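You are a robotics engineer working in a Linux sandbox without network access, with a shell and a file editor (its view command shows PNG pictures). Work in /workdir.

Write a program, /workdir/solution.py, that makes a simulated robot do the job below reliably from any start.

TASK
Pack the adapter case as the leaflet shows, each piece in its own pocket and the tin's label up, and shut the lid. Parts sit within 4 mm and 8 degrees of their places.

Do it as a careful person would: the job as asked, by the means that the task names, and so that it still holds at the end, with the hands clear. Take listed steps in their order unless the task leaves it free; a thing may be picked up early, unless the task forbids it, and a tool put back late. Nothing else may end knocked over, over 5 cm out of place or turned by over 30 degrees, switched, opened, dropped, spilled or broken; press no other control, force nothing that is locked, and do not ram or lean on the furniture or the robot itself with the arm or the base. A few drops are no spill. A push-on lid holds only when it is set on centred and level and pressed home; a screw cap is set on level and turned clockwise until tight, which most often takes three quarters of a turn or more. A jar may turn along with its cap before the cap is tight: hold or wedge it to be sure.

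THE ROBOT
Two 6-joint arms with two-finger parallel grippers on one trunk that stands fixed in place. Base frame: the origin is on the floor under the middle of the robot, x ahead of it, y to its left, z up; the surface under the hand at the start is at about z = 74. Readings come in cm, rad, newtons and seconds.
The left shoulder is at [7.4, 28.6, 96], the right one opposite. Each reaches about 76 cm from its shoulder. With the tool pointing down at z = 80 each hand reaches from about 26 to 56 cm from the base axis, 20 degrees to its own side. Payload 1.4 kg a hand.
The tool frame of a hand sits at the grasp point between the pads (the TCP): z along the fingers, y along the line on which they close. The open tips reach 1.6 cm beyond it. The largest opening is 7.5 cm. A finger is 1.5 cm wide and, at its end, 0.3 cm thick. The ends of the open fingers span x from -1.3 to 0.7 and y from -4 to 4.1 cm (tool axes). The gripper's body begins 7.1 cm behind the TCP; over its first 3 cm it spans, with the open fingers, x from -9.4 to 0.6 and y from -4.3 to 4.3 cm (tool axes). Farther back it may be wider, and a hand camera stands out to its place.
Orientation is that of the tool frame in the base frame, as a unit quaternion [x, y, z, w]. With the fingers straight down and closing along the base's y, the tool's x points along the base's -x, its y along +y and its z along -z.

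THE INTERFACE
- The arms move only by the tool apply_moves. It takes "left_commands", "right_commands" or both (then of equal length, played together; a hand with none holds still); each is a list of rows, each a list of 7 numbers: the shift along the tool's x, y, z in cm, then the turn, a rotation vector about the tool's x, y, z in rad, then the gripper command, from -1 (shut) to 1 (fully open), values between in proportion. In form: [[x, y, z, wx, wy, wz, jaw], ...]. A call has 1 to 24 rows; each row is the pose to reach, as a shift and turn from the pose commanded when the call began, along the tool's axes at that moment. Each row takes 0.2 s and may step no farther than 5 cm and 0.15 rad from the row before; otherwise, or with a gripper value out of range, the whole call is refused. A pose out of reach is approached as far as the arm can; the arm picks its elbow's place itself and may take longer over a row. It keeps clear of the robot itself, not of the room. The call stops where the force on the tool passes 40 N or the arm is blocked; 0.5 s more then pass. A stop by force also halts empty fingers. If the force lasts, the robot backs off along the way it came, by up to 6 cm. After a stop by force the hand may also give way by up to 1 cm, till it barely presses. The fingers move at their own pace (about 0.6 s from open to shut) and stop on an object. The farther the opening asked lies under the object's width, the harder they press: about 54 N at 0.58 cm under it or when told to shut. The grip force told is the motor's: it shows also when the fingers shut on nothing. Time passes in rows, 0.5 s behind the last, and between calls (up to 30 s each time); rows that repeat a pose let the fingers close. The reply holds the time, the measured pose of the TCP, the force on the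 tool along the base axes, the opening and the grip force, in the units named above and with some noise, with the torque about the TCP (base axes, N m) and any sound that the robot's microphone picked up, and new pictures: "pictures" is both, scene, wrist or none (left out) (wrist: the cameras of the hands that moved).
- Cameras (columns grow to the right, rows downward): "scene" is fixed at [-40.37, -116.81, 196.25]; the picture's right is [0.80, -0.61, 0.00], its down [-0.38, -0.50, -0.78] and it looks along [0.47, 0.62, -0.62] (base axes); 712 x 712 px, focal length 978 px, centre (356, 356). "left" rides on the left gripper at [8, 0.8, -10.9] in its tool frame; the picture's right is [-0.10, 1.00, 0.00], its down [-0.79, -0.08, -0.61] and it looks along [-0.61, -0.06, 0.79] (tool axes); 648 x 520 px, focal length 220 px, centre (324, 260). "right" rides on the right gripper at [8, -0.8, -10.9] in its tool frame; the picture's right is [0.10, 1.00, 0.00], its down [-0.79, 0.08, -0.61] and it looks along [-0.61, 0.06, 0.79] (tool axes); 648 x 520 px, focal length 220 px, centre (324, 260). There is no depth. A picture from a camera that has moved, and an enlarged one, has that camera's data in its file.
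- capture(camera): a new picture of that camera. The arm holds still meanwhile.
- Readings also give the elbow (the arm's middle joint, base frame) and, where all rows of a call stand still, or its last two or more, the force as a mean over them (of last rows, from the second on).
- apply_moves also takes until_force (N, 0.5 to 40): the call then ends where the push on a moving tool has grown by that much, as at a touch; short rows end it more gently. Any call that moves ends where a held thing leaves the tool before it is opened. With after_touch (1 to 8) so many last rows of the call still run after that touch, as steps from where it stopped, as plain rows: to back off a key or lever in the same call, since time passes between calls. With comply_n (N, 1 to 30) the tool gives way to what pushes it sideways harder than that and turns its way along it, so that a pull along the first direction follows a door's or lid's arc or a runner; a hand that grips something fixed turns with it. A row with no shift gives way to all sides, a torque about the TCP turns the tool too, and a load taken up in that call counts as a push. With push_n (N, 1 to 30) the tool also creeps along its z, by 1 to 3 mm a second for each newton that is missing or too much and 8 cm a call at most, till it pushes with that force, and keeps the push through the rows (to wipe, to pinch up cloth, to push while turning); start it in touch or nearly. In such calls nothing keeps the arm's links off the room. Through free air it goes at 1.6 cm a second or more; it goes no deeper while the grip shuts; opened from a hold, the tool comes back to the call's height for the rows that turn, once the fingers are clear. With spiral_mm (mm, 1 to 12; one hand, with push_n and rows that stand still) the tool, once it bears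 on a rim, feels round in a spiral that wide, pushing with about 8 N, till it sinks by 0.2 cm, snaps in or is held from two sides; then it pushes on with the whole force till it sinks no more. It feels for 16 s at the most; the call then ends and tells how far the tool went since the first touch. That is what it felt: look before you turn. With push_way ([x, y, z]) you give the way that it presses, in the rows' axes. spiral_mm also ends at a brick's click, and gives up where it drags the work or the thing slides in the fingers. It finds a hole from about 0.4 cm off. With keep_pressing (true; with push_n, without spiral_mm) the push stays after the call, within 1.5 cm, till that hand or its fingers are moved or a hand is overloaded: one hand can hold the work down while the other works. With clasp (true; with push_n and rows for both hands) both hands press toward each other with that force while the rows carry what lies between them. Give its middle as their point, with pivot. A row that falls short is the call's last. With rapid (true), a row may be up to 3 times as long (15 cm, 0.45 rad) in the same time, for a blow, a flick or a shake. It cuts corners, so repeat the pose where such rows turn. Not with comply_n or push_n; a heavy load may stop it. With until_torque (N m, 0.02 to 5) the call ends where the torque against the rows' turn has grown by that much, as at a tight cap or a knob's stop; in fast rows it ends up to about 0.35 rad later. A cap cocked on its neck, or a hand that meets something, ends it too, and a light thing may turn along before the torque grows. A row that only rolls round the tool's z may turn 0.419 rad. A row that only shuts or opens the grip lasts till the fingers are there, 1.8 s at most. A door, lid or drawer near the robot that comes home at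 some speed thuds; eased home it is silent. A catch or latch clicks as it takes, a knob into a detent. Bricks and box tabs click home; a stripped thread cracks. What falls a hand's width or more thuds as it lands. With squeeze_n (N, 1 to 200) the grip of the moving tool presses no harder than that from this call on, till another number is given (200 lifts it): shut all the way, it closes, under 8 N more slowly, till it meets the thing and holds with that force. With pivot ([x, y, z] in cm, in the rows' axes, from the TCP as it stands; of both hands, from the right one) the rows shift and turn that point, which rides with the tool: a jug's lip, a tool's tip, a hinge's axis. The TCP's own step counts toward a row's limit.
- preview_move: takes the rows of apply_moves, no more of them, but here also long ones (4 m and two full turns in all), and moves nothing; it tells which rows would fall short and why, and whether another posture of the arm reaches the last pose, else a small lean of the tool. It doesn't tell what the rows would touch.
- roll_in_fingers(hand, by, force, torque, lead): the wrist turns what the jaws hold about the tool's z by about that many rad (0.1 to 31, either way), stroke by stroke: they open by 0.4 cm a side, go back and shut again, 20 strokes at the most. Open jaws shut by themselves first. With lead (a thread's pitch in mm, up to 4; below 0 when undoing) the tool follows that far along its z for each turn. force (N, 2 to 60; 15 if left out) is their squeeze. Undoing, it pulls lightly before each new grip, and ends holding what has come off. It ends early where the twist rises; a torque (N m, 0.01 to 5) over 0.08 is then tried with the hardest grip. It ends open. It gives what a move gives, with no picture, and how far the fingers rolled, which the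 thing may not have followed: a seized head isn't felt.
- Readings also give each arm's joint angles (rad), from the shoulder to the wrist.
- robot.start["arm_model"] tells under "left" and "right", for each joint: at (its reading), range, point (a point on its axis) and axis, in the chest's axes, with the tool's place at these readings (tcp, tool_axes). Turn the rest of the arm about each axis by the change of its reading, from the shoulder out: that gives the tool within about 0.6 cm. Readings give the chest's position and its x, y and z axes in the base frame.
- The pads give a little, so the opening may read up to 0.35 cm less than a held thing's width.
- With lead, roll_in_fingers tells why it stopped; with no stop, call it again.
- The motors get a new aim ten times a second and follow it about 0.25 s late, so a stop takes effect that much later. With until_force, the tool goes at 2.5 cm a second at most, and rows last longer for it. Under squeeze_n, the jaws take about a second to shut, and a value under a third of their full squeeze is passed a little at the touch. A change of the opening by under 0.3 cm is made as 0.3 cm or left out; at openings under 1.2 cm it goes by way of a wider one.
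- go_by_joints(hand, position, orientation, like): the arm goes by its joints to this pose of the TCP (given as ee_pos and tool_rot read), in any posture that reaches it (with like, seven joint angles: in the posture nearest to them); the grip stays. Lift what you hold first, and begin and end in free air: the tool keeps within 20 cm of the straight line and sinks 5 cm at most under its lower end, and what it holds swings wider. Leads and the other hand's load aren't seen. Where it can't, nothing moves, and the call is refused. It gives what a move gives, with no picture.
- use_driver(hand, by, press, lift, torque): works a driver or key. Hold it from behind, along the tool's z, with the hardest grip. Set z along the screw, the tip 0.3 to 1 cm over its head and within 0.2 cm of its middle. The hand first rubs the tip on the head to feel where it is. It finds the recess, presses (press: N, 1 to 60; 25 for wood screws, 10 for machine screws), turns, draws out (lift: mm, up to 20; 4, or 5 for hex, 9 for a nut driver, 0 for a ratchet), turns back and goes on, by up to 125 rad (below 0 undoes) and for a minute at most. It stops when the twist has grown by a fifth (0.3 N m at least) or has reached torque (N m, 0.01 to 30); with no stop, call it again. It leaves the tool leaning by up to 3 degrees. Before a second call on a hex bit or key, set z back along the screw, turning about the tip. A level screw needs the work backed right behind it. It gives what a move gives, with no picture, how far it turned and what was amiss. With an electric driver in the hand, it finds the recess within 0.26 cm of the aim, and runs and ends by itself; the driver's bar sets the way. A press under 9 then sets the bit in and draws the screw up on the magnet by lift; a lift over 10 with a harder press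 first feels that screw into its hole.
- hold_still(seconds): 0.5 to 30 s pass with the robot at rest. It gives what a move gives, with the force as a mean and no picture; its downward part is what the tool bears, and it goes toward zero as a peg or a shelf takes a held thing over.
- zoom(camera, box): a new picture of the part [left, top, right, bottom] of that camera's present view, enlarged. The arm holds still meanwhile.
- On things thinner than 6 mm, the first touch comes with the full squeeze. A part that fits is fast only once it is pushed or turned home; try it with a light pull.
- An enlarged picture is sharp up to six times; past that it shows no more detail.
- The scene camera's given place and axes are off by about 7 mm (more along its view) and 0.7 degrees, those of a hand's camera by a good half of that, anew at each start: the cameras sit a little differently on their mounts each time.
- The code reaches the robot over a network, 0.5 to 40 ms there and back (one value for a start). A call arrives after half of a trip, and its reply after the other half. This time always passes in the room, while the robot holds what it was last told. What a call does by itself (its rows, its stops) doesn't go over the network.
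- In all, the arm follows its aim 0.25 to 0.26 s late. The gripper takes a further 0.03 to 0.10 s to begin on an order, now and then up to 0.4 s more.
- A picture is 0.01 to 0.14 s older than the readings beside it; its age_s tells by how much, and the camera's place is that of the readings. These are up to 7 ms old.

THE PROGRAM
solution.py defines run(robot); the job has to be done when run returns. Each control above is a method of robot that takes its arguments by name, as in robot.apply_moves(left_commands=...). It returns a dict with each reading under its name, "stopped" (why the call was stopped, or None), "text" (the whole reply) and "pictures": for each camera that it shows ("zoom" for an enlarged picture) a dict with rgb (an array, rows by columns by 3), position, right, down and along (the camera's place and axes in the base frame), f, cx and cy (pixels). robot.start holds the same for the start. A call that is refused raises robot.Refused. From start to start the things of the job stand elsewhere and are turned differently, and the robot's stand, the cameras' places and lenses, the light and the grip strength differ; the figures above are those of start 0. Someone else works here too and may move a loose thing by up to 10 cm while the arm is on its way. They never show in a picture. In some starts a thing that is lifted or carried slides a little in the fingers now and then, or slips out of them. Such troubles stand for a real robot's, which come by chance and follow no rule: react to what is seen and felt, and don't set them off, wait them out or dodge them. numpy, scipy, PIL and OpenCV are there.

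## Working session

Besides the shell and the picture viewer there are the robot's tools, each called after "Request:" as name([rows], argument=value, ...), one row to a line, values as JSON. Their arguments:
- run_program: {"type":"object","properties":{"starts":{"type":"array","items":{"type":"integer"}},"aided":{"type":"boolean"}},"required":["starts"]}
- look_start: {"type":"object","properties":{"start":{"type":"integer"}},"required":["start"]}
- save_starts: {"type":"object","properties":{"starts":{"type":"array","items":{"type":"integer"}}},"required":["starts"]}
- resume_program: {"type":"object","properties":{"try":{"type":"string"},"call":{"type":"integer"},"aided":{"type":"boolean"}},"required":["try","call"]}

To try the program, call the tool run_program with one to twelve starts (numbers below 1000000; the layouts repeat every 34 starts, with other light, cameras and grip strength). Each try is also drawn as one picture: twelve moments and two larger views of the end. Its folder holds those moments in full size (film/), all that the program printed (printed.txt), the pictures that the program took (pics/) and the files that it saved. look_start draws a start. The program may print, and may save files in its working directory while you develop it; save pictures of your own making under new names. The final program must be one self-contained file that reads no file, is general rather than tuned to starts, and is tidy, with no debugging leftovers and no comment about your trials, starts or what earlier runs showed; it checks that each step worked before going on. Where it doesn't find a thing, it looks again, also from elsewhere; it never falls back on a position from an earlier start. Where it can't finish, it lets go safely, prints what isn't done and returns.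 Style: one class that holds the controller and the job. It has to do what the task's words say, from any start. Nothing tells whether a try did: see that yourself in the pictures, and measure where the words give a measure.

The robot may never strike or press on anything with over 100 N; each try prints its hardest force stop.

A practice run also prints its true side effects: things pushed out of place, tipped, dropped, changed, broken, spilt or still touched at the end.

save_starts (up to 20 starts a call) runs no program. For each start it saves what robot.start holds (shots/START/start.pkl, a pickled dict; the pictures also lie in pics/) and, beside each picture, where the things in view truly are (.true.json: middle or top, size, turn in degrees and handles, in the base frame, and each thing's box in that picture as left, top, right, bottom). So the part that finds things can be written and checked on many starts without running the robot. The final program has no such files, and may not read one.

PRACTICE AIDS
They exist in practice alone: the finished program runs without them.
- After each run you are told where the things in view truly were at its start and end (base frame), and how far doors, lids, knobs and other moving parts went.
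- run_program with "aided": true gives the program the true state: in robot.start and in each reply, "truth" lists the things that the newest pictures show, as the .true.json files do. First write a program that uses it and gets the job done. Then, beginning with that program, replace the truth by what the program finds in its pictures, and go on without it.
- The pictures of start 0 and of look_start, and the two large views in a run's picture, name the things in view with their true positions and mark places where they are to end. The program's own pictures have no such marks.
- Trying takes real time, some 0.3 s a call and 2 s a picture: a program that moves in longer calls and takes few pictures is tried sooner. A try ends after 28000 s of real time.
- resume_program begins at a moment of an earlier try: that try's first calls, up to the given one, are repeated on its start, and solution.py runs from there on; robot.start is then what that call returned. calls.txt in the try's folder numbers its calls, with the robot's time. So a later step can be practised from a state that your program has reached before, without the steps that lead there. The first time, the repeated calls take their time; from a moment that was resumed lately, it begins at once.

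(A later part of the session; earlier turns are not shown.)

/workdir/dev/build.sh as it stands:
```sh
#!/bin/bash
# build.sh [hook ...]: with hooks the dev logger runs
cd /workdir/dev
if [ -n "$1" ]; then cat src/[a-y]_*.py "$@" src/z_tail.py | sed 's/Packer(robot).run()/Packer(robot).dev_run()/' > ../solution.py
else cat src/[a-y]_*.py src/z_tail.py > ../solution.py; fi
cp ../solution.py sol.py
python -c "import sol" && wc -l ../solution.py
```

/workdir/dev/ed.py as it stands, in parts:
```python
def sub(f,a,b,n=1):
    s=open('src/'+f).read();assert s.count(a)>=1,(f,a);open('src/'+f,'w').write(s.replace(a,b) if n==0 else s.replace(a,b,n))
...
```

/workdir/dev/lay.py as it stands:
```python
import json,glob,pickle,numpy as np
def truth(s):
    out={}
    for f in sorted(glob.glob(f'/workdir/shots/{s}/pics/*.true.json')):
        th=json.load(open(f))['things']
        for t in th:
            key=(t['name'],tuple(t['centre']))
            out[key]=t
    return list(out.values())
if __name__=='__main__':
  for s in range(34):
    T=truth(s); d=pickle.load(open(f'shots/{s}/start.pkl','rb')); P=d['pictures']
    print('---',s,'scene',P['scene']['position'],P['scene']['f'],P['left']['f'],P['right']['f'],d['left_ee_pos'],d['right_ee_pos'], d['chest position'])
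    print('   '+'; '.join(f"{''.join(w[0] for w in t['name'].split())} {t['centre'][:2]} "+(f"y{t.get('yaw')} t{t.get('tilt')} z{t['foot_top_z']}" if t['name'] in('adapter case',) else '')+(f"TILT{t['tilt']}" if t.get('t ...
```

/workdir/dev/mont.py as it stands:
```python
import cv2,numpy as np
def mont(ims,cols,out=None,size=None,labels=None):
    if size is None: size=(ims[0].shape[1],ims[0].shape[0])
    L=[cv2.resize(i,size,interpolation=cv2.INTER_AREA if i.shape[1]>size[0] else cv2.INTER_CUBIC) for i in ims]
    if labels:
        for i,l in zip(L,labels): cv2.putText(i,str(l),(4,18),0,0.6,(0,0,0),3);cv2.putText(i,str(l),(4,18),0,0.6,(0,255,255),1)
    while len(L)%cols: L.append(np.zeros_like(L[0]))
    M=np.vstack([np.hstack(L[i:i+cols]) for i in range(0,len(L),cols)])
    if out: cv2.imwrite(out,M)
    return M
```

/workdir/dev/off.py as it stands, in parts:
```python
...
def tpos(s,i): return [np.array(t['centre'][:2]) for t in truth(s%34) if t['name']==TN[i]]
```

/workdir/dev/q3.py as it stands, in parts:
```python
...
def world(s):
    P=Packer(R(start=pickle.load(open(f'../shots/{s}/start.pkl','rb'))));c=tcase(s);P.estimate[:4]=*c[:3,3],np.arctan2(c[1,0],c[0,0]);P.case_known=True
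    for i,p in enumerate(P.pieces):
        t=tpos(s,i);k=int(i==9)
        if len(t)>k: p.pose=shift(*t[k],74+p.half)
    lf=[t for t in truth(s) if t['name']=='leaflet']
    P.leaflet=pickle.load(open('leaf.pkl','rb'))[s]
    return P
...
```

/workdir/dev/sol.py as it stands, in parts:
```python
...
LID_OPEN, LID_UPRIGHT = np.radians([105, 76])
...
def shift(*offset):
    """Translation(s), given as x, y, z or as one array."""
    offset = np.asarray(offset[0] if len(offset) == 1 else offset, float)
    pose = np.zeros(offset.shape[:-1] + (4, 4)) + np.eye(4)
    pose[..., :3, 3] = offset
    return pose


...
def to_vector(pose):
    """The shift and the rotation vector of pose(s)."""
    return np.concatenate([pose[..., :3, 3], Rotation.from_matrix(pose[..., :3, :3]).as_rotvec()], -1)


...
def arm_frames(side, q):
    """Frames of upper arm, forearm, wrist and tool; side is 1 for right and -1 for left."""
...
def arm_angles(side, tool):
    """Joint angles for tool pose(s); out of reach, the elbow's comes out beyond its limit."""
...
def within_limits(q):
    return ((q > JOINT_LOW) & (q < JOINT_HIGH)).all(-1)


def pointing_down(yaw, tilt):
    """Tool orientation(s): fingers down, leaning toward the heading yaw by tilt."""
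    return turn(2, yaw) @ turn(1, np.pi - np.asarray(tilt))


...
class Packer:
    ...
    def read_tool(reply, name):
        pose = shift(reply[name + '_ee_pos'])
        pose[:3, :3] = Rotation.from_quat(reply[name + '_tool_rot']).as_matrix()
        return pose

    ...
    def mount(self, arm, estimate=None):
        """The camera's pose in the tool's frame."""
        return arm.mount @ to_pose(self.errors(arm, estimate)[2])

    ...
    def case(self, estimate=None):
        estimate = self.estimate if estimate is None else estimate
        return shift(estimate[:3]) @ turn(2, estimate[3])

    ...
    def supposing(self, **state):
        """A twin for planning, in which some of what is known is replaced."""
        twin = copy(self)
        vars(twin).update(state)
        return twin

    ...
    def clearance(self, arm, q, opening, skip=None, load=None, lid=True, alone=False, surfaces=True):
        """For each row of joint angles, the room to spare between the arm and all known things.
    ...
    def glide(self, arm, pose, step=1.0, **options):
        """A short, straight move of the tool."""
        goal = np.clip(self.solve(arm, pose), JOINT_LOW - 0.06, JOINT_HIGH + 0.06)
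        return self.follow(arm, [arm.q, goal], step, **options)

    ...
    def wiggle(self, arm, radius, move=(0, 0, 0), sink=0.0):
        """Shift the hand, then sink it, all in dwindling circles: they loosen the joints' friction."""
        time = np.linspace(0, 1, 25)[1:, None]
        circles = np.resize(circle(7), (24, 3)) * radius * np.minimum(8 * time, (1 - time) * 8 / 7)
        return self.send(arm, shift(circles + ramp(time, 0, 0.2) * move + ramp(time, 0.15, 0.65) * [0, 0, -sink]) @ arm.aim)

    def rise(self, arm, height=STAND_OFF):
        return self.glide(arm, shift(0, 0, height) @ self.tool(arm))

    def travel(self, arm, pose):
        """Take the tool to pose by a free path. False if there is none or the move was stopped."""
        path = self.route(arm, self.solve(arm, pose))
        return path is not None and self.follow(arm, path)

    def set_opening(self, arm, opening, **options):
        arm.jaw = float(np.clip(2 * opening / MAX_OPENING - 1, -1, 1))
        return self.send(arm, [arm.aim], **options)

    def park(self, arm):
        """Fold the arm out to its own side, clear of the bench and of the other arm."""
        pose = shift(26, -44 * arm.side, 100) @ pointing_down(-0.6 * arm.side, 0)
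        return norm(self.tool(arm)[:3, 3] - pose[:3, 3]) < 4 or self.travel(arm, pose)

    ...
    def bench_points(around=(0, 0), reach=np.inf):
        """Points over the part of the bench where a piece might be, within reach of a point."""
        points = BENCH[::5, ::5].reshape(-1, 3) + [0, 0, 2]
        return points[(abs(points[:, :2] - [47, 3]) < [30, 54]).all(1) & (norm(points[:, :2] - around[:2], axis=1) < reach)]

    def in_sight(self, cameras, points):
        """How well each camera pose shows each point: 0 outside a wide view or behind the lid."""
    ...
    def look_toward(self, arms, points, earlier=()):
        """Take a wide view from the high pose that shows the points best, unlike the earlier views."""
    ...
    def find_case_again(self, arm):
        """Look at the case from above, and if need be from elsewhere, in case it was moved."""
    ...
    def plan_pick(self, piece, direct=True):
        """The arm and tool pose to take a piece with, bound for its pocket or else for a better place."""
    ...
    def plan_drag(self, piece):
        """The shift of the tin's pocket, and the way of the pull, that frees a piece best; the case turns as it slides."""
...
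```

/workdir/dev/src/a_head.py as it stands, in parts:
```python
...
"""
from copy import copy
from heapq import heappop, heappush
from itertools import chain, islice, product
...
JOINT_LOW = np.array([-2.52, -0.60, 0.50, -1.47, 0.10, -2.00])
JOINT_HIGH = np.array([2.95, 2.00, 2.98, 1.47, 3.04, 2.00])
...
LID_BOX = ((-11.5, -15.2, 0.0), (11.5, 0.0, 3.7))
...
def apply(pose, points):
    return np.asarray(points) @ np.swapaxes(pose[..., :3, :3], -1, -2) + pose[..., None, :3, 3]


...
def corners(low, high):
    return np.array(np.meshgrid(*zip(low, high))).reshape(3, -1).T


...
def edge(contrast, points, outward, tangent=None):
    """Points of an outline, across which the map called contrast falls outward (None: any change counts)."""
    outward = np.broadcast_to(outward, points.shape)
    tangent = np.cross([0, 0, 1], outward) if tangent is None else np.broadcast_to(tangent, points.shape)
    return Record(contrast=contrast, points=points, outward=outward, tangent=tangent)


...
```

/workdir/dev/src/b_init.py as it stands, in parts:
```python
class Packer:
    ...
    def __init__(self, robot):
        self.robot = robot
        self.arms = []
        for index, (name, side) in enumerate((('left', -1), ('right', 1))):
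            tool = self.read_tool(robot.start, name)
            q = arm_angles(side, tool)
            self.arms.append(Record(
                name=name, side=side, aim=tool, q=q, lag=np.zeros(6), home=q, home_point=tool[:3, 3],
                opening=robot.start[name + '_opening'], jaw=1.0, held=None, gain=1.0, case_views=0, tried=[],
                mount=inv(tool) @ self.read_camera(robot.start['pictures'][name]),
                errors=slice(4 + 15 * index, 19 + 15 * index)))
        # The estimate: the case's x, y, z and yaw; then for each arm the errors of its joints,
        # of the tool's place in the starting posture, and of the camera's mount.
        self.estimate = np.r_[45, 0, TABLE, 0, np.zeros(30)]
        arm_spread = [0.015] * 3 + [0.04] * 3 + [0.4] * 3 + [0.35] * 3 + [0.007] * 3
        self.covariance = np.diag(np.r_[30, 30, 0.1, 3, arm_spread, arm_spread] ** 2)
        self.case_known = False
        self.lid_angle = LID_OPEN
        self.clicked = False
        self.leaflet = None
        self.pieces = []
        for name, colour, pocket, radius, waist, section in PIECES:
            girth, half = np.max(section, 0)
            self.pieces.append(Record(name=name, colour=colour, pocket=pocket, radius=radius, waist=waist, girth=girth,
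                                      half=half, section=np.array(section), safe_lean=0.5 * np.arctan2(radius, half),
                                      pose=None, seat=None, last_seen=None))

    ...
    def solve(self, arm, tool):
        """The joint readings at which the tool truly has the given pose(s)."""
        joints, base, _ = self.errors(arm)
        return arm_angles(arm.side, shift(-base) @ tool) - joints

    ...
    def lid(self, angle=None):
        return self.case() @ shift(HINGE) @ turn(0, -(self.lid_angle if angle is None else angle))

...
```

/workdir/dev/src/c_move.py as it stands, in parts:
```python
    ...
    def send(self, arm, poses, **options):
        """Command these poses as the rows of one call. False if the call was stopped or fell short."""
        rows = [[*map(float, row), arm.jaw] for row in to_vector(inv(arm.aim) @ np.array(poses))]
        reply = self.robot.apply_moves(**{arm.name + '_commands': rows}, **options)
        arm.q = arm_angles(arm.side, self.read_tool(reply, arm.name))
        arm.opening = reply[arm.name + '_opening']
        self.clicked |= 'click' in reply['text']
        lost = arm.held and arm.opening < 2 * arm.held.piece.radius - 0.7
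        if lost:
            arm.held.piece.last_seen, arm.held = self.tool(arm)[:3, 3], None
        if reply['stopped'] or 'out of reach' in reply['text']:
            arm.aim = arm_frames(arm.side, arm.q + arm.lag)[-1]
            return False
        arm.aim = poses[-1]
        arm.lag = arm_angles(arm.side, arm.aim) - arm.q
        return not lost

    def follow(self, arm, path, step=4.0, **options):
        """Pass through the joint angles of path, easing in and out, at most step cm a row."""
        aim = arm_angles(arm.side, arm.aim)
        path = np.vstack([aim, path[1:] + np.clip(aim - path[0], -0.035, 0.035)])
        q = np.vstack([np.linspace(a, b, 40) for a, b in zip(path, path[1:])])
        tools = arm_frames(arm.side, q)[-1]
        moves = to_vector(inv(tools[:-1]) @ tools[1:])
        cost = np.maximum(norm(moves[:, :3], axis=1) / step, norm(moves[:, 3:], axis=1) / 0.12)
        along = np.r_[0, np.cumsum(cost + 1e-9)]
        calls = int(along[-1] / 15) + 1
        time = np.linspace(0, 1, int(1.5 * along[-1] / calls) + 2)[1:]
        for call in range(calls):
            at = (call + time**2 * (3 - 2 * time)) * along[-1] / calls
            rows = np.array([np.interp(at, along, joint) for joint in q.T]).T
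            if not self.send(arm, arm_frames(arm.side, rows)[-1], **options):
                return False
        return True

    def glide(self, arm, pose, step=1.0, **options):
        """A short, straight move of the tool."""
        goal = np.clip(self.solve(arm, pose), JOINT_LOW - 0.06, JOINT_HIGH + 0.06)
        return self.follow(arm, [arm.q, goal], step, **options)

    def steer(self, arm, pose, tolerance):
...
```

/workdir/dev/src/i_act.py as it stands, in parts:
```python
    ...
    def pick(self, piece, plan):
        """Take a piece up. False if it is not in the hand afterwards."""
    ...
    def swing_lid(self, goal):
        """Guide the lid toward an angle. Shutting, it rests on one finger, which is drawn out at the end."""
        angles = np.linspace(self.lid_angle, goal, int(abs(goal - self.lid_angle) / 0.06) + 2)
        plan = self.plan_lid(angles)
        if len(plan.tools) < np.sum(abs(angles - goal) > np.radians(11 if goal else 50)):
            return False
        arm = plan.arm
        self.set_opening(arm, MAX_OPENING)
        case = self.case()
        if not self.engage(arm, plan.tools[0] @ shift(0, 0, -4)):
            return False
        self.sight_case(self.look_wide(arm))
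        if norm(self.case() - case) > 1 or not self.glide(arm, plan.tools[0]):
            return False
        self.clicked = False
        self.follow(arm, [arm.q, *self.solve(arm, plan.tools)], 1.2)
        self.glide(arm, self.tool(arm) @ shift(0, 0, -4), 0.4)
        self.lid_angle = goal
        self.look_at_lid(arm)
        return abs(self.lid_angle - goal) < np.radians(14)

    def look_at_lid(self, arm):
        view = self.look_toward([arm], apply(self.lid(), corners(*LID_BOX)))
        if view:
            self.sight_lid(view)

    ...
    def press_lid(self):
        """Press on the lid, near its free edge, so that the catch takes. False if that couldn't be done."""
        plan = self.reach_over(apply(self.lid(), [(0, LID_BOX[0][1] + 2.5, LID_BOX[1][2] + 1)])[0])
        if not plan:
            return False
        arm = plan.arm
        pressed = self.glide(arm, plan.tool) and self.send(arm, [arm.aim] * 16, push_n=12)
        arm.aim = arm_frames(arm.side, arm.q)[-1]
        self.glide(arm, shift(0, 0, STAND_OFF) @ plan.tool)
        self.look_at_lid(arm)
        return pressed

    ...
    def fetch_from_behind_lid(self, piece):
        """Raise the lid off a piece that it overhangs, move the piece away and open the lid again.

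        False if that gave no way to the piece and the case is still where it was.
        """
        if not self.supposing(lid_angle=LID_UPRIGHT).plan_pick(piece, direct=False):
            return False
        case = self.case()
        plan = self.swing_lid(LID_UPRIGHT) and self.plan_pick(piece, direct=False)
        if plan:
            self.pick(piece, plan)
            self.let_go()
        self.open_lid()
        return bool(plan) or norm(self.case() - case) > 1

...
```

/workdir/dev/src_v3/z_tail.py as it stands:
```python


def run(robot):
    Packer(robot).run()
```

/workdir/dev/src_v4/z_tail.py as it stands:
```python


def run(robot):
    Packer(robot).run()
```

```bash
cd /workdir/dev; cat > hook_sync.py <<'E'

    def do_job(self):
        np.set_printoptions(precision=3,suppress=True,linewidth=150)
        arm=self.arms[1];rb=self.robot
        self.park(self.arms[0])
        def raw(poses,**k):
            rows=[[*map(float,row),arm.jaw] for row in to_vector(inv(arm.aim)@np.array(poses))]
            r=rb.apply_moves(right_commands=rows,**k);arm.q=arm_angles(1,self.read_tool(r,'right'))
            print('  ',r['time_s'],len(rows),[l[:230] for l in r['text'].split('\n') if 'reach' in l or 'stop' in l or 'comman' in l],arm.q);return r
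        P=shift(42,-25,90)@pointing_down(0,0)
        def home(tag):
            for k in range(2):
                self.glide(arm,P,3);self.wiggle(arm,0.6)
            print(tag,'q',arm.q,'lag',arm.lag)
        self.travel(arm,P);home('ref')
        for rep in range(2):
            q0=arm_angles(1,arm.aim)
            qs=q0+np.outer(np.linspace(0,1,13)[1:],[0,0,0,1.75-q0[3],0,0])
            r=raw(arm_frames(1,qs)[-1]);print('asked',qs[:,3],qs[0])
            arm.aim=arm_frames(1,arm.q)[-1];raw([arm.aim]*2)
            qs=arm.q+np.outer(np.linspace(0,1,6)[1:],[0,0,0,-0.2,0,0]);raw(arm_frames(1,qs)[-1]);arm.aim=arm_frames(1,qs[-1])[-1]
            home('after reach')
        for rep in range(2):
            self.set_opening(arm,0)
            r=raw(shift(np.outer(np.linspace(0,1,24),[0,0,-21]))@arm.aim)
            arm.aim=arm_frames(1,arm.q)[-1];raw([arm.aim]*2)
            self.rise(arm,5)
            home('after force')
        return True
E
./build.sh hook_log.py hook_sync.py
```

```text
1756 ../solution.py
```

Request:
run_program(starts=[46])

```text
start 46: the program ran to its end; ended at 98 s after 37 calls; force stops 1, the hardest at 45 N; side effects: none; picture: runs/029_start46/film.png
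truly, at the start (base frame, cm): adapter case middle [50.2, 4.4, 75.3], turned 92.0 degrees; large pilot ring middle [60.1, 38.4, 75.1], turned -99.0 degrees; large drive hub middle [32.6, 21.8, 76.1], turned 174.0 degrees; small pilot ring middle [50.9, 28.3, 75.1], turned -7.0 degrees; small drive hub middle [67.0, 30.7, 75.9], turned 50.0 degrees; red injector sleeve middle [55.0, -13.9, 75.6], turned -73.0 degrees; yellow injector sleeve middle [28.1, -23.4, 75.6], turned 69.0 degrees; purple injector sleeve middle [36.1, -11.8, 75.6], turned -42.0 degrees; blue injector sleeve middle [34.3, 3.0, 75.6], turned -50.0 degrees; brass adapter middle [49.7, -12.2, 76.1], turned -53.0 degrees; brass adapter middle [23.6, -2.6, 76.1], turned -141.0 degrees; seal tin middle [24.7, 25.6, 75.3], turned 119.0 degrees; adapter case lid middle [38.0, 3.9, 83.3], turned to 105.0 degrees (shut 0.0, open 105.0); leaflet middle [72.0, -14.1, 87.3], turned -97.0 degrees; o-ring carton middle [36.5, -49.5, 74.8], turned -96.0 degrees
truly, at the end (base frame, cm): adapter case middle [50.2, 4.4, 75.3], turned 92.0 degrees; large pilot ring middle [60.1, 38.4, 75.1], turned -99.0 degrees; large drive hub middle [32.6, 21.8, 76.1], turned 174.0 degrees; small pilot ring middle [50.9, 28.3, 75.1], turned -7.0 degrees; small drive hub middle [67.0, 30.7, 75.9], turned 50.0 degrees; red injector sleeve middle [55.0, -13.9, 75.6], turned -73.0 degrees; yellow injector sleeve middle [28.1, -23.4, 75.6], turned 69.0 degrees; purple injector sleeve middle [36.1, -11.8, 75.6], turned -42.0 degrees; blue injector sleeve middle [34.3, 3.0, 75.6], turned -50.0 degrees; brass adapter middle [49.7, -12.2, 76.1], turned -53.0 degrees; brass adapter middle [23.6, -2.6, 76.1], turned -141.0 degrees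; seal tin middle [24.7, 25.6, 75.3], turned 119.0 degrees; o-ring carton middle [36.5, -49.5, 74.8], turned -96.0 degrees; brown mailer left inner wall middle [33.0, -61.9, 74.1], turned to -0.0 degrees (shut 90.0, open 0.0); nozzle carton middle [45.5, -49.5, 74.9], turned -82.0 degrees; brown mailer left wall top middle [33.0, -65.0, 74.1], turned to -0.0 degrees (shut 90.0, open 0.0)
truly, parts that move: adapter case lid turns from 0 (shut) to 105 (open) degrees: 105 at the start, 105 to 105 on the way, 105 at the end; brown mailer left inner wall turns from 90 (shut) to 0 (open) degrees: -0 at the start, -0 to -0 on the way, -0 at the end; brown mailer left wall top turns from 90 (shut) to 0 (open) degrees: -0 at the start, -0 to -0 on the way, -0 at the end
ref q [0.121 0.547 1.441 1.147 1.566 0.119] lag [ 0.001  0.001 -0.002  0.001  0.    -0.001]
   19.3 12 ['right hand out of reach, approached as far as the arm can: row 8 (row 8: joint 4 at its end (1 is at the shoulder); short by 0.3 cm and 0.017 rad)'] [0.123 0.546 1.444 1.53  1.567 0.12 ]
asked [1.198 1.248 1.298 1.349 1.399 1.449 1.499 1.549 1.599 1.65  1.7   1.75 ] [0.123 0.548 1.439 1.198 1.566 0.119]
   20.2 2 [] [0.123 0.546 1.444 1.53  1.567 0.12 ]
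   21.7 5 [] [0.122 0.544 1.451 1.328 1.567 0.123]
after reach q [0.119 0.556 1.434 1.152 1.569 0.121] lag [ 0.003 -0.003 -0.002 -0.001  0.003  0.005]
   36.3 12 ['right hand out of reach, approached as far as the arm can: row 8 (row 8: joint 4 at its end (1 is at the shoulder); short by 0.3 cm and 0.017 rad)'] [0.12  0.549 1.441 1.531 1.573 0.123]
asked [1.201 1.251 1.301 1.35  1.4   1.45  1.5   1.55  1.6   1.65  1.7   1.75 ] [0.122 0.553 1.432 1.201 1.572 0.126]
   37.2 2 [] [0.12  0.549 1.441 1.531 1.573 0.123]
   38.7 5 [] [0.122 0.546 1.447 1.334 1.572 0.126]
after reach q [0.123 0.556 1.429 1.154 1.569 0.125] lag [ 0.001 -0.002 -0.003  0.002  0.005 -0.005]
   57.6 24 [] [0.127 0.814 1.631 0.721 1.574 0.121]
   58.6 2 [] [0.125 0.811 1.632 0.72  1.574 0.121]
after force q [0.122 0.559 1.627 0.922 1.571 0.122] lag [ 0.003 -0.012 -0.228  0.268  0.001 -0.003]
   79.1 24 ['stops so far: 1, the hardest at 45 N', 'stopped in row 21 (right hand): the force on the tool passed its limit at 45 N (the readings are from after the stop); the commanded pose is now the measured one'] [0.12  0.779 1.687 0.73  1.57  0.118]
   80.0 2 ['stops so far: 1, the hardest at 45 N'] [0.121 0.781 1.684 0.731 1.572 0.122]
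after force q [0.123 0.553 1.436 1.118 1.571 0.125] lag [-0.     0.016 -0.037  0.071 -0.002 -0.004]
```

```bash
cd /workdir/dev; python - <<'E'
s=open('hook_sync.py').read()
i=s.index('        for rep in range(2):')
s=s[:i]+'''        def sync(r):
            try:
                g=rb.go_by_joints(hand='right',position=r['right_ee_pos'],orientation=r['right_tool_rot'],like=r['right_joint angles'])
                print('   sync',r['time_s'],g['time_s'],r['right_ee_pos'],g['right_ee_pos'],r['right_force'],g['right_force'],g['stopped'],[l[:230] for l in g['text'].split('\\n') if not l.startswith(('left','right','chest'))])
            except rb.Refused as e: print('   refused',e)
            arm.aim=self.read_tool(r,'right')
        print([k for k in rb.start if 'joint' in k])
        q0=arm_angles(1,arm.aim)
        qs=q0+np.outer(np.linspace(0,1,13)[1:],[0,0,0,1.75-q0[3],0,0])
        sync(raw(arm_frames(1,qs)[-1]));home('after reach')
        for rep in range(3):
            self.set_opening(arm,0)
            r=raw(shift(np.outer(np.linspace(0,1,24),[0,0,-26]))@arm.aim)
            if rep<2: sync(r)
            else: arm.aim=self.read_tool(r,'right')
            self.rise(arm,5)
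            home('after force')
        return True
'''
open('hook_sync.py','w').write(s)
E
./build.sh hook_log.py hook_sync.py
```

```text
1760 ../solution.py
```

Request:
run_program(starts=[46])

```text
start 46: the program ran to its end; ended at 100 s after 36 calls; force stops 3, the hardest at 45 N; side effects: none; picture: runs/030_start46/film.png
truly, at the start (base frame, cm): adapter case middle [50.2, 4.4, 75.3], turned 92.0 degrees; large pilot ring middle [60.1, 38.4, 75.1], turned -99.0 degrees; large drive hub middle [32.6, 21.8, 76.1], turned 174.0 degrees; small pilot ring middle [50.9, 28.3, 75.1], turned -7.0 degrees; small drive hub middle [67.0, 30.7, 75.9], turned 50.0 degrees; red injector sleeve middle [55.0, -13.9, 75.6], turned -73.0 degrees; yellow injector sleeve middle [28.1, -23.4, 75.6], turned 69.0 degrees; purple injector sleeve middle [36.1, -11.8, 75.6], turned -42.0 degrees; blue injector sleeve middle [34.3, 3.0, 75.6], turned -50.0 degrees; brass adapter middle [49.7, -12.2, 76.1], turned -53.0 degrees; brass adapter middle [23.6, -2.6, 76.1], turned -141.0 degrees; seal tin middle [24.7, 25.6, 75.3], turned 119.0 degrees; adapter case lid middle [38.0, 3.9, 83.3], turned to 105.0 degrees (shut 0.0, open 105.0); leaflet middle [72.0, -14.1, 87.3], turned -97.0 degrees; o-ring carton middle [36.5, -49.5, 74.8], turned -96.0 degrees
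truly, at the end (base frame, cm): adapter case middle [50.2, 4.4, 75.3], turned 92.0 degrees; large pilot ring middle [60.1, 38.4, 75.1], turned -99.0 degrees; large drive hub middle [32.6, 21.8, 76.1], turned 174.0 degrees; small pilot ring middle [50.9, 28.3, 75.1], turned -7.0 degrees; small drive hub middle [67.0, 30.7, 75.9], turned 50.0 degrees; red injector sleeve middle [55.0, -13.9, 75.6], turned -73.0 degrees; yellow injector sleeve middle [28.1, -23.4, 75.6], turned 69.0 degrees; purple injector sleeve middle [36.1, -11.8, 75.6], turned -42.0 degrees; blue injector sleeve middle [34.3, 3.0, 75.6], turned -50.0 degrees; brass adapter middle [49.7, -12.2, 76.1], turned -53.0 degrees; brass adapter middle [23.6, -2.6, 76.1], turned -141.0 degrees; seal tin middle [24.7, 25.6, 75.3], turned 119.0 degrees; o-ring carton middle [36.5, -49.5, 74.8], turned -96.0 degrees; brown mailer left inner wall middle [33.0, -61.9, 74.1], turned to -0.0 degrees (shut 90.0, open 0.0); nozzle carton middle [45.5, -49.5, 74.9], turned -82.0 degrees; brown mailer left wall top middle [33.0, -65.0, 74.1], turned to -0.0 degrees (shut 90.0, open 0.0)
truly, parts that move: adapter case lid turns from 0 (shut) to 105 (open) degrees: 105 at the start, 105 to 105 on the way, 105 at the end; brown mailer left inner wall turns from 90 (shut) to 0 (open) degrees: -0 at the start, -0 to -0 on the way, -0 at the end; brown mailer left wall top turns from 90 (shut) to 0 (open) degrees: -0 at the start, -0 to -0 on the way, -0 at the end
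ref q [0.122 0.551 1.432 1.153 1.565 0.116] lag [ 0.002  0.002 -0.001  0.003 -0.     0.004]
['left_joint angles', 'right_joint angles']
   19.3 12 ['right hand out of reach, approached as far as the arm can: row 8 (row 8: joint 4 at its end (1 is at the shoulder); short by 0.3 cm and 0.017 rad)'] [0.123 0.548 1.446 1.526 1.567 0.122]
   sync 19.3 20.0 [33.34, -26.01, 93.22] [33.35, -25.98, 93.19] [2.0, 0.4, 0.7] [-0.8, -0.7, -0.9] None ['time_s: 20.0']
after reach q [0.124 0.553 1.431 1.157 1.569 0.122] lag [-0.001 -0.001  0.002 -0.002  0.002  0.001]
   38.9 24 ['stops so far: 1, the hardest at 44 N', 'stopped in row 23 (right hand): the force on the tool passed its limit at 44 N (the readings are from after the stop); the commanded pose is now the measured one'] [0.127 0.813 1.631 0.783 1.57  0.123]
   sync 38.9 39.6 [40.78, -25.01, 75.66] [40.77, -25.13, 75.74] [-4.7, 0.4, 3.3] [1.7, 1.3, -1.8] None ['time_s: 39.6', 'stops so far: 1, the hardest at 44 N']
after force q [0.124 0.556 1.435 1.154 1.57  0.124] lag [ 0.002 -0.004 -0.002 -0.     0.003  0.002]
   60.3 24 ['stops so far: 2, the hardest at 45 N', 'stopped in row 23 (right hand): the force on the tool passed its limit at 45 N (the readings are from after the stop); the commanded pose is now the measured one'] [0.126 0.814 1.614 0.782 1.568 0.122]
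   sync 60.3 61.0 [41.41, -24.93, 75.86] [41.37, -24.88, 75.83] [0.5, -0.8, 0.6] [0.3, -1.1, -0.8] None ['time_s: 61.0', 'stops so far: 2, the hardest at 45 N']
after force q [0.124 0.548 1.436 1.152 1.572 0.124] lag [-0.001  0.     0.    -0.001  0.    -0.   ]
   81.6 24 ['stops so far: 3, the hardest at 45 N', 'stopped in row 23 (right hand): the force on the tool passed its limit at 45 N (the readings are from after the stop); the commanded pose is now the measured one'] [0.123 0.812 1.618 0.788 1.569 0.121]
after force q [0.122 0.556 1.458 1.116 1.568 0.12 ] lag [ 0.     0.019 -0.059  0.073 -0.001 -0.002]
```

```bash
cd /workdir/dev; python - <<'E'
from ed import *
sub('c_move.py','''        if reply['stopped'] or 'out of reach' in reply['text']:
            arm.aim = arm_frames(arm.side, arm.q + arm.lag)[-1]
            return False
        arm.aim = poses[-1]
        arm.lag = arm_angles(arm.side, arm.aim) - arm.q
        return not lost
''','''        arm.aim = poses[-1]
        cut_short = reply['stopped'] or 'out of reach' in reply['text']
        if cut_short or 'push_n' in options:
            self.aim_anew(arm, reply)
        return not (cut_short or lost)

    def aim_anew(self, arm, reply):
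        """Where a call has left the commanded pose in doubt, command the measured one outright."""
        arm.aim = self.read_tool(reply, arm.name)
        position, orientation, joints = (reply[arm.name + key] for key in ('_ee_pos', '_tool_rot', '_joint angles'))
        with suppress(self.robot.Refused):
            self.robot.go_by_joints(hand=arm.name, position=position, orientation=orientation, like=joints)
''')
sub('c_move.py','''        path = np.vstack([aim, path[1:] + np.clip(aim - path[0], -0.035, 0.035)])
''','''        path = path[1:] + np.clip(aim - path[0], -0.035, 0.035)
        path = np.vstack([aim, path.clip(JOINT_LOW - 0.05, JOINT_HIGH + 0.05)])
''')
sub('c_move.py','''        goal = np.clip(self.solve(arm, pose), JOINT_LOW - 0.06, JOINT_HIGH + 0.06)
        return self.follow(arm, [arm.q, goal], step, **options)
''','''        return self.follow(arm, [arm.q, self.solve(arm, pose)], step)
''')
sub('c_move.py','def glide(self, arm, pose, step=1.0, **options):','def glide(self, arm, pose, step=1.0):')
sub('c_move.py','def follow(self, arm, path, step=4.0, **options):','def follow(self, arm, path, step=4.0):')
sub('c_move.py','arm_frames(arm.side, rows)[-1], **options)','arm_frames(arm.side, rows)[-1])')
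sub('b_init.py',' lag=np.zeros(6),','')
sub('a_head.py','from copy import copy\n','from contextlib import suppress\nfrom copy import copy\n')
sub('i_act.py','''        arm.aim = arm_frames(arm.side, arm.q)[-1]
''','')
sub('i_act.py','''        self.look_at_lid(arm)
        return abs(self.lid_angle - goal) < np.radians(14)
''','''        self.look_at_lid(arm)
        if abs(self.lid_angle - goal) > np.radians(14):
            return False
        self.lid_angle = max(self.lid_angle, goal)
        return True
''')
sub('i_act.py','''        view = self.look_toward([arm], apply(self.lid(), corners(*LID_BOX)))
''','''        """Note the lid's angle from a view of its free edge."""
        view = self.look_toward([arm], apply(self.lid(), corners((-11.5, -17, 0), (11.5, -7, 3.7))))
''')
sub('j_job.py','''                self.pick(piece, plan)
''','''                if not self.pick(piece, plan):
                    self.find_case_again(plan.arm)
''')
E
grep -n "lag\|options" src/*.py; cat q3.py q4.py s10.py
```

```text
src/c_move.py:104:    def send(self, arm, poses, **options):
src/c_move.py:107:        reply = self.robot.apply_moves(**{arm.name + '_commands': rows}, **options)
src/c_move.py:116:        if cut_short or 'push_n' in options:
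src/c_move.py:173:    def set_opening(self, arm, opening, **options):
src/c_move.py:175:        return self.send(arm, [arm.aim], **options)
src/g_survey.py:26:        options = []
src/g_survey.py:34:            options += [(merit[i], arm, q[ok][i]) for i in np.argsort(-merit)[:40] if merit[i] > 0.01]
src/g_survey.py:35:        for _, arm, q in sorted(options, key=lambda option: -option[0]):
src/i_act.py:250:        options = [Record(score=merit - 3 * abs(tilt), arm=arm, tool=tool) for arm in self.arms
src/i_act.py:252:        best = max(options, key=by_score)
from off import *
import sys
def world(s):
    P=Packer(R(start=pickle.load(open(f'../shots/{s}/start.pkl','rb'))));c=tcase(s);P.estimate[:4]=*c[:3,3],np.arctan2(c[1,0],c[0,0]);P.case_known=True
    for i,p in enumerate(P.pieces):
        t=tpos(s,i);k=int(i==9)
        if len(t)>k: p.pose=shift(*t[k],74+p.half)
    lf=[t for t in truth(s) if t['name']=='leaflet']
    P.leaflet=pickle.load(open('leaf.pkl','rb'))[s]
    return P
if __name__=='__main__':
  for s in range(34):
    P=world(s);o=[];t=time.time()
    for a0,goal in((LID_OPEN,LID_UPRIGHT),(LID_UPRIGHT,LID_OPEN),(LID_OPEN,0)):
        if goal==0:
            for p in P.pieces: p.pose,p.seat=None,P.pocket_pose(p)
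        P.lid_angle=a0;an=np.linspace(a0,goal,int(abs(goal-a0)/0.06)+2);pl=P.plan_lid(an)
        o.append((pl.arm.name[0],int(np.degrees(an[len(pl.tools)-1]).round())) if len(pl.tools) else None)
    print(s,P.estimate[:2],int(np.degrees(P.estimate[3])),o,'%.1fs'%(time.time()-t))
from q3 import *
# feasibility of all picks and routes with true places
for s in eval(sys.argv[1]):
    P=world(s);o=[];t=time.time();slow=0
    for a in P.arms: a.q=P.solve(a,shift(26,-44*a.side,100)@pointing_down(-0.6*a.side,0))
    def go(arm,pose,what):
        global slow
        ot=P.other(arm);pk=P.solve(ot,shift(26,-44*ot.side,100)@pointing_down(-0.6*ot.side,0))
        t=time.time()
        if norm(ot.q-pk)>0.01:
            if P.route(ot,pk) is None: o.append('NOPARK')
            ot.q=pk
        q0=arm.q;g=P.solve(arm,pose);r=P.route(arm,g);arm.q=g;slow=max(slow,time.time()-t)
        if r is None:
            o.append('NOROUTE-'+what)
            if len(sys.argv)>2:
                for q in (q0,g):
                    pts,rr=P.balls(arm,q,arm.opening if arm.held else (arm.jaw+1)*3.75,arm.held)
                    out={'table':pts[:,2]-TABLE,'case':box_gap(pts,P.case(),*CASE_BOX),'shelf':box_gap(pts,np.eye(4),*SHELF_BOX)-1.8,'leaf':99+rr if P.leaflet is None else box_gap(pts,P.leaflet,*LEAFLET_BOX)-1,'lid':P.lid_gap(pts,P.lid())}
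                    for p in P.pieces:
                        if P.place_of(p) is not None: out[p.name]=piece_gap(pts,P.place_of(p),p)
                    res={k:(float((g_-rr).min().round(2)),int((g_-rr).argmin())) for k,g_ in out.items()}
                    print(q.round(2),P.frames(arm,q)[-1][:3,3].round(1),sorted(res.items(),key=lambda x:x[1][0])[:3],len(rr))
    for i,p in enumerate(P.pieces):
        if p.pose is None: o.append('?');p.seat=P.pocket_pose(p);continue
        pl=P.plan_pick(p);tag=''
        if pl is None:
            P.lid_angle=LID_UPRIGHT;pl=P.plan_pick(p,False);tag='L'
        if pl is None: o.append('FAIL%d'%i)
        else:
            arm=pl.arm;arm.jaw=2*P.span(p,pl.pose)/7.5-1;go(arm,shift(0,0,3.2)@pl.tool,'pick%d'%i)
            grip=inv(pl.tool)@pl.pose;arm.held=R(piece=p,pose=grip);arm.opening=2*p.radius;p.pose=None
            m,tl=P.at_pocket(arm,p,inv(grip)[None],True)
            if np.isinf(m[0]) or tag: tag+='R'
            else: go(arm,shift(0,0,3.2)@tl[0],'place%d'%i)
            arm.held=None;arm.jaw=2*min(2*p.radius+0.5,7.5)/7.5-1
            o.append('%s%d%s'%(arm.name[0],round(np.degrees(np.arccos(-pl.tool[2,2]))),tag))
            if tag: arm.q=P.solve(arm,shift(26,-44*arm.side,100)@pointing_down(-0.6*arm.side,0))
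        P.lid_angle=LID_OPEN;p.pose=None;p.seat=P.pocket_pose(p)
    print(s,' '.join(o),'%.0fs slow %.1f'%(time.time()-t,slow),flush=True)
from lg import *
def survey_views(run):
    s,L=openrun(run);n=0
    while L[n]['tag']=='wide' and L[n]['piece'] is None: n+=1
    P,_,_=restore(s,L[n]);vs=[]
    for d in L[:n]:
        Q,v,_=restore(s,d);a=P.arms[d['arm']=='right'];a.mount=v.arm.mount;a.home,a.home_point=v.arm.home,v.arm.home_point;v.arm=a;vs.append(v)
    return P,vs
if __name__=='__main__':
  ims=[];lab=[]
  for run in sys.argv[1:]:
    P,vs=survey_views(run);P.leaflet=None
    plans=sum(P.flatten(v,('white','green'),0,True) for v in vs);pl=plans/(plans.sum(-1,keepdims=True)+0.3)
    P.find_leaflet(vs);im=(np.dstack([pl[...,0],pl.sum(-1),pl[...,0]])*255).astype(np.uint8);im=cv2.resize(im,None,fx=2,fy=2)
    u=(apply(P.leaflet,[(-21,0,0),(21,0,0)])-BENCH[0,0])[:,1::-1]/CELL*2;cv2.polylines(im,[u.astype(np.int32)],False,(0,0,255),1)
    ims.append(im[::-1,::-1][:260].copy());lab.append(run+str(P.leaflet[:2,3].round(0)))
  mont(ims,2,'m0.png',(640,260),lab)
```

View /workdir/shots/8/pics/000_scene.png

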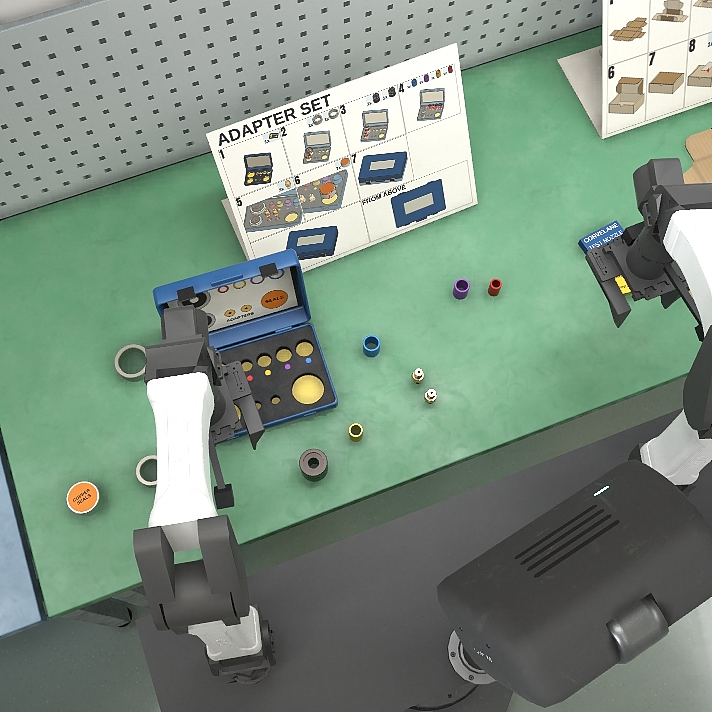

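```bash
cd /workdir/dev; ./build.sh hook_log.py; cat > w1.py <<'E'
from q3 import *
P=world(8);p=P.pieces[3];p.pose=shift(63.8,19.9,75.9)
print(P.estimate[:4],apply(inv(P.case()),[p.pose[:3,3]]),P.leaflet[:3,3])
for a in P.arms: a.q=P.solve(a,shift(26,-44*a.side,100)@pointing_down(-0.6*a.side,0))
print('direct',P.plan_pick(p))
pl=P.supposing(lid_angle=LID_UPRIGHT).plan_pick(p,False);print('upright',pl and (pl.arm.name,pl.tool,pl.merit))
t=time.time();d=P.plan_drag(p);print('drag',d,time.time()-t)
# coverage of the points behind the lid for all layouts
for s in range(34):
    P=world(s)
    pts=P.bench_points(P.lid()[:3,3],20);loc=apply(inv(P.case()),pts)
    pts=pts[(loc[:,1]>12.5)&(abs(loc[:,0])<13)&(pts[:,0]<68.5)]
    if not len(pts): continue
    res=[]
    for zs,tl in (([96],[-15,0,15,30]),([96],[-15,0,15,30,45]),([90,96],[-15,0,15,30,45]),([88,96],[-15,0,15,30,45,60])):
        g=np.meshgrid(np.arange(24,78,5),np.arange(-48,54,6),zs,np.radians(np.arange(-150,151,30)),np.radians(tl))
        x,y,z,yaw,tilt=(a.ravel() for a in g);poses=shift(np.c_[x,y,z])@pointing_down(yaw,tilt);best=np.zeros(len(pts))
        for arm in P.arms:
            q=P.solve(arm,poses);ok=within_limits(q);v=P.in_sight(poses[ok]@P.mount(arm),pts);q=q[ok]
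            o=np.argsort(-v.mean(1))[:300];o=o[P.clearance(arm,q[o],7.5,alone=True)>2]
            if len(o): best=np.maximum(best,v[o].max(0))
        res.append(round((best>0.5).mean(),2))
    if min(res)<1: print(s,P.estimate[:4],len(pts),res)
E
python w1.py
```

```text
1738 ../solution.py
[46.5  15.8  74.   -1.62] [[-5.   17.06  1.9 ]] [ 64.94 -14.21  74.  ]
direct None
upright ('left', array([[-0.5 ,  0.79,  0.35, 63.48],
       [ 0.65,  0.61, -0.46, 20.32],
       [-0.57,  0.  , -0.82, 77.66],
       [ 0.  ,  0.  ,  0.  ,  1.  ]]), np.float64(1.619499906123033))
drag namespace(merit=-inf, move=None) 0.4694030284881592
1 [48.5   2.   74.   -1.71] 54 [np.float64(0.59), np.float64(0.74), np.float64(0.93), np.float64(0.98)]
3 [38.9  10.5  74.   -1.76] 91 [np.float64(0.97), np.float64(1.0), np.float64(1.0), np.float64(1.0)]
4 [45.6   6.1  74.   -1.54] 70 [np.float64(0.73), np.float64(0.81), np.float64(0.9), np.float64(0.99)]
5 [47.9  -4.5  74.   -2.04] 65 [np.float64(0.98), np.float64(1.0), np.float64(1.0), np.float64(1.0)]
8 [46.5  15.8  74.   -1.62] 66 [np.float64(0.65), np.float64(0.79), np.float64(0.94), np.float64(1.0)]
18 [39.1  4.5 74.  -1.4] 89 [np.float64(0.94), np.float64(1.0), np.float64(1.0), np.float64(1.0)]
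22 [48.5   4.1  74.   -1.82] 56 [np.float64(0.7), np.float64(0.86), np.float64(1.0), np.float64(1.0)]
25 [51.7   1.4  74.   -1.62] 31 [np.float64(0.39), np.float64(0.45), np.float64(0.58), np.float64(0.81)]
27 [48.4  -4.   74.   -1.43] 54 [np.float64(0.59), np.float64(0.74), np.float64(0.93), np.float64(1.0)]
30 [45.1  13.9  74.   -1.24] 77 [np.float64(0.83), np.float64(0.95), np.float64(1.0), np.float64(1.0)]
31 [37.6   2.6  74.   -1.48] 87 [np.float64(0.93), np.float64(1.0), np.float64(1.0), np.float64(1.0)]
```

```bash
cd /workdir/dev; python - <<'E'
from off import *
A=np.array([t for s in range(34) for i in range(11) for t in tpos(s,i)])
print(A.min(0),A.max(0)); print(np.sort(A[:,0])[:8],np.sort(A[:,0])[-12:],np.sort(A[:,1])[:8],np.sort(A[:,1])[-8:])
E
grep -n "view\|sight_piece\|pick_out\|fit_piece\|search\|plan_pick" ../runs/028_start42/trace.txt | grep -B4 "pick_out .*'0.4[5-9]\|pick_out .*'0.[5-9]" | cut -c1-150 | head -80
```

```text
[ 18.8 -43.3] [71.7 50.6]
[18.8 19.8 19.8 20.1 20.2 21.1 21.8 22.2] [64.5 64.7 65.4 65.6 66.1 66.6 67.  67.1 67.1 70.9 71.1 71.7] [-43.3 -40.  -40.  -39.9 -39.7 -39.6 -38.2 -38.2] [44.5 45.3 45.3 45.7 47.7 49.  49.8 50.6]
29:   fit_piece ['small hub'] 0.18 0.1s
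30:   fit_piece ['small hub'] 0.27 0.1s
31:   fit_piece ['small hub'] 0.24 0.2s
32:   fit_piece ['small hub'] 0.28 0.1s
33:   pick_out ['small hub'] ('0.47', array([28.5, 15. , 74.9]), '0.01') 10.1s
--
156:   fit_piece ['small hub'] 0.27 0.1s
157:   fit_piece ['small hub'] 0.13 0.2s
158:   fit_piece ['small hub'] 0.30 0.3s
159:   fit_piece ['small hub'] 0.47 0.3s
160:   pick_out ['small hub'] ('0.47', array([21.4, 25.2, 75.7]), '0.24') 6.0s
--
323:   fit_piece ['small hub'] 0.07 0.2s
324:   fit_piece ['small hub'] 0.14 0.2s
325:   fit_piece ['small hub'] 0.22 0.2s
326:   fit_piece ['small hub'] 0.49 0.2s
327:   pick_out ['small hub'] ('0.52', array([ 13.7, -31.1,  75.7]), '-0.14') 5.5s
--
853:   fit_piece ['small hub'] 0.14 0.1s
854:   fit_piece ['small hub'] 0.06 0.1s
855:   fit_piece ['small hub'] 0.03 0.1s
856:   fit_piece ['small hub'] 0.05 0.1s
857:   pick_out ['small hub'] ('0.53', array([ 13.6, -31. ,  75.4]), '-0.15') 5.4s
--
870:   fit_piece ['small hub'] 0.17 0.1s
871:   fit_piece ['small hub'] 0.01 0.1s
872:   fit_piece ['small hub'] 0.01 0.1s
873:   fit_piece ['small hub'] 0.45 0.1s
874:   pick_out ['small hub'] ('0.53', array([ 13.5, -34.1,  74.7]), '-0.15') 4.7s
--
1066:   fit_piece ['small hub'] 0.17 0.2s
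1067:   fit_piece ['small hub'] 0.07 0.2s
1068:   fit_piece ['small hub'] 0.11 0.1s
1069:   fit_piece ['small hub'] 0.20 0.1s
1070:   pick_out ['small hub'] ('0.50', array([ 23.2, -10.6,  76.6]), '0.00') 6.0s
--
1204:   fit_piece ['small hub'] 0.21 0.1s
1205:   fit_piece ['small hub'] 0.01 0.1s
1206:   fit_piece ['small hub'] 0.03 0.2s
1207:   fit_piece ['small hub'] 0.51 0.2s
1208:   pick_out ['small hub'] ('0.52', array([ 13.6, -31. ,  75.4]), '-0.14') 5.1s
--
1227:   fit_piece ['small hub'] 0.22 0.2s
1228:   fit_piece ['small hub'] 0.01 0.1s
1229:   fit_piece ['small hub'] 0.05 0.2s
1230:   fit_piece ['small hub'] 0.33 0.2s
1231:   pick_out ['small hub'] ('0.52', array([ 13.6, -31.1,  75.5]), '-0.14') 4.7s
--
1244:   fit_piece ['small hub'] 0.14 0.1s
1245:   fit_piece ['small hub'] 0.02 0.2s
1246:   fit_piece ['small hub'] 0.01 0.1s
1247:   fit_piece ['small hub'] 0.21 0.1s
1248:   pick_out ['small hub'] ('0.52', array([ 13.6, -31.8,  75.4]), '-0.14') 4.8s
```

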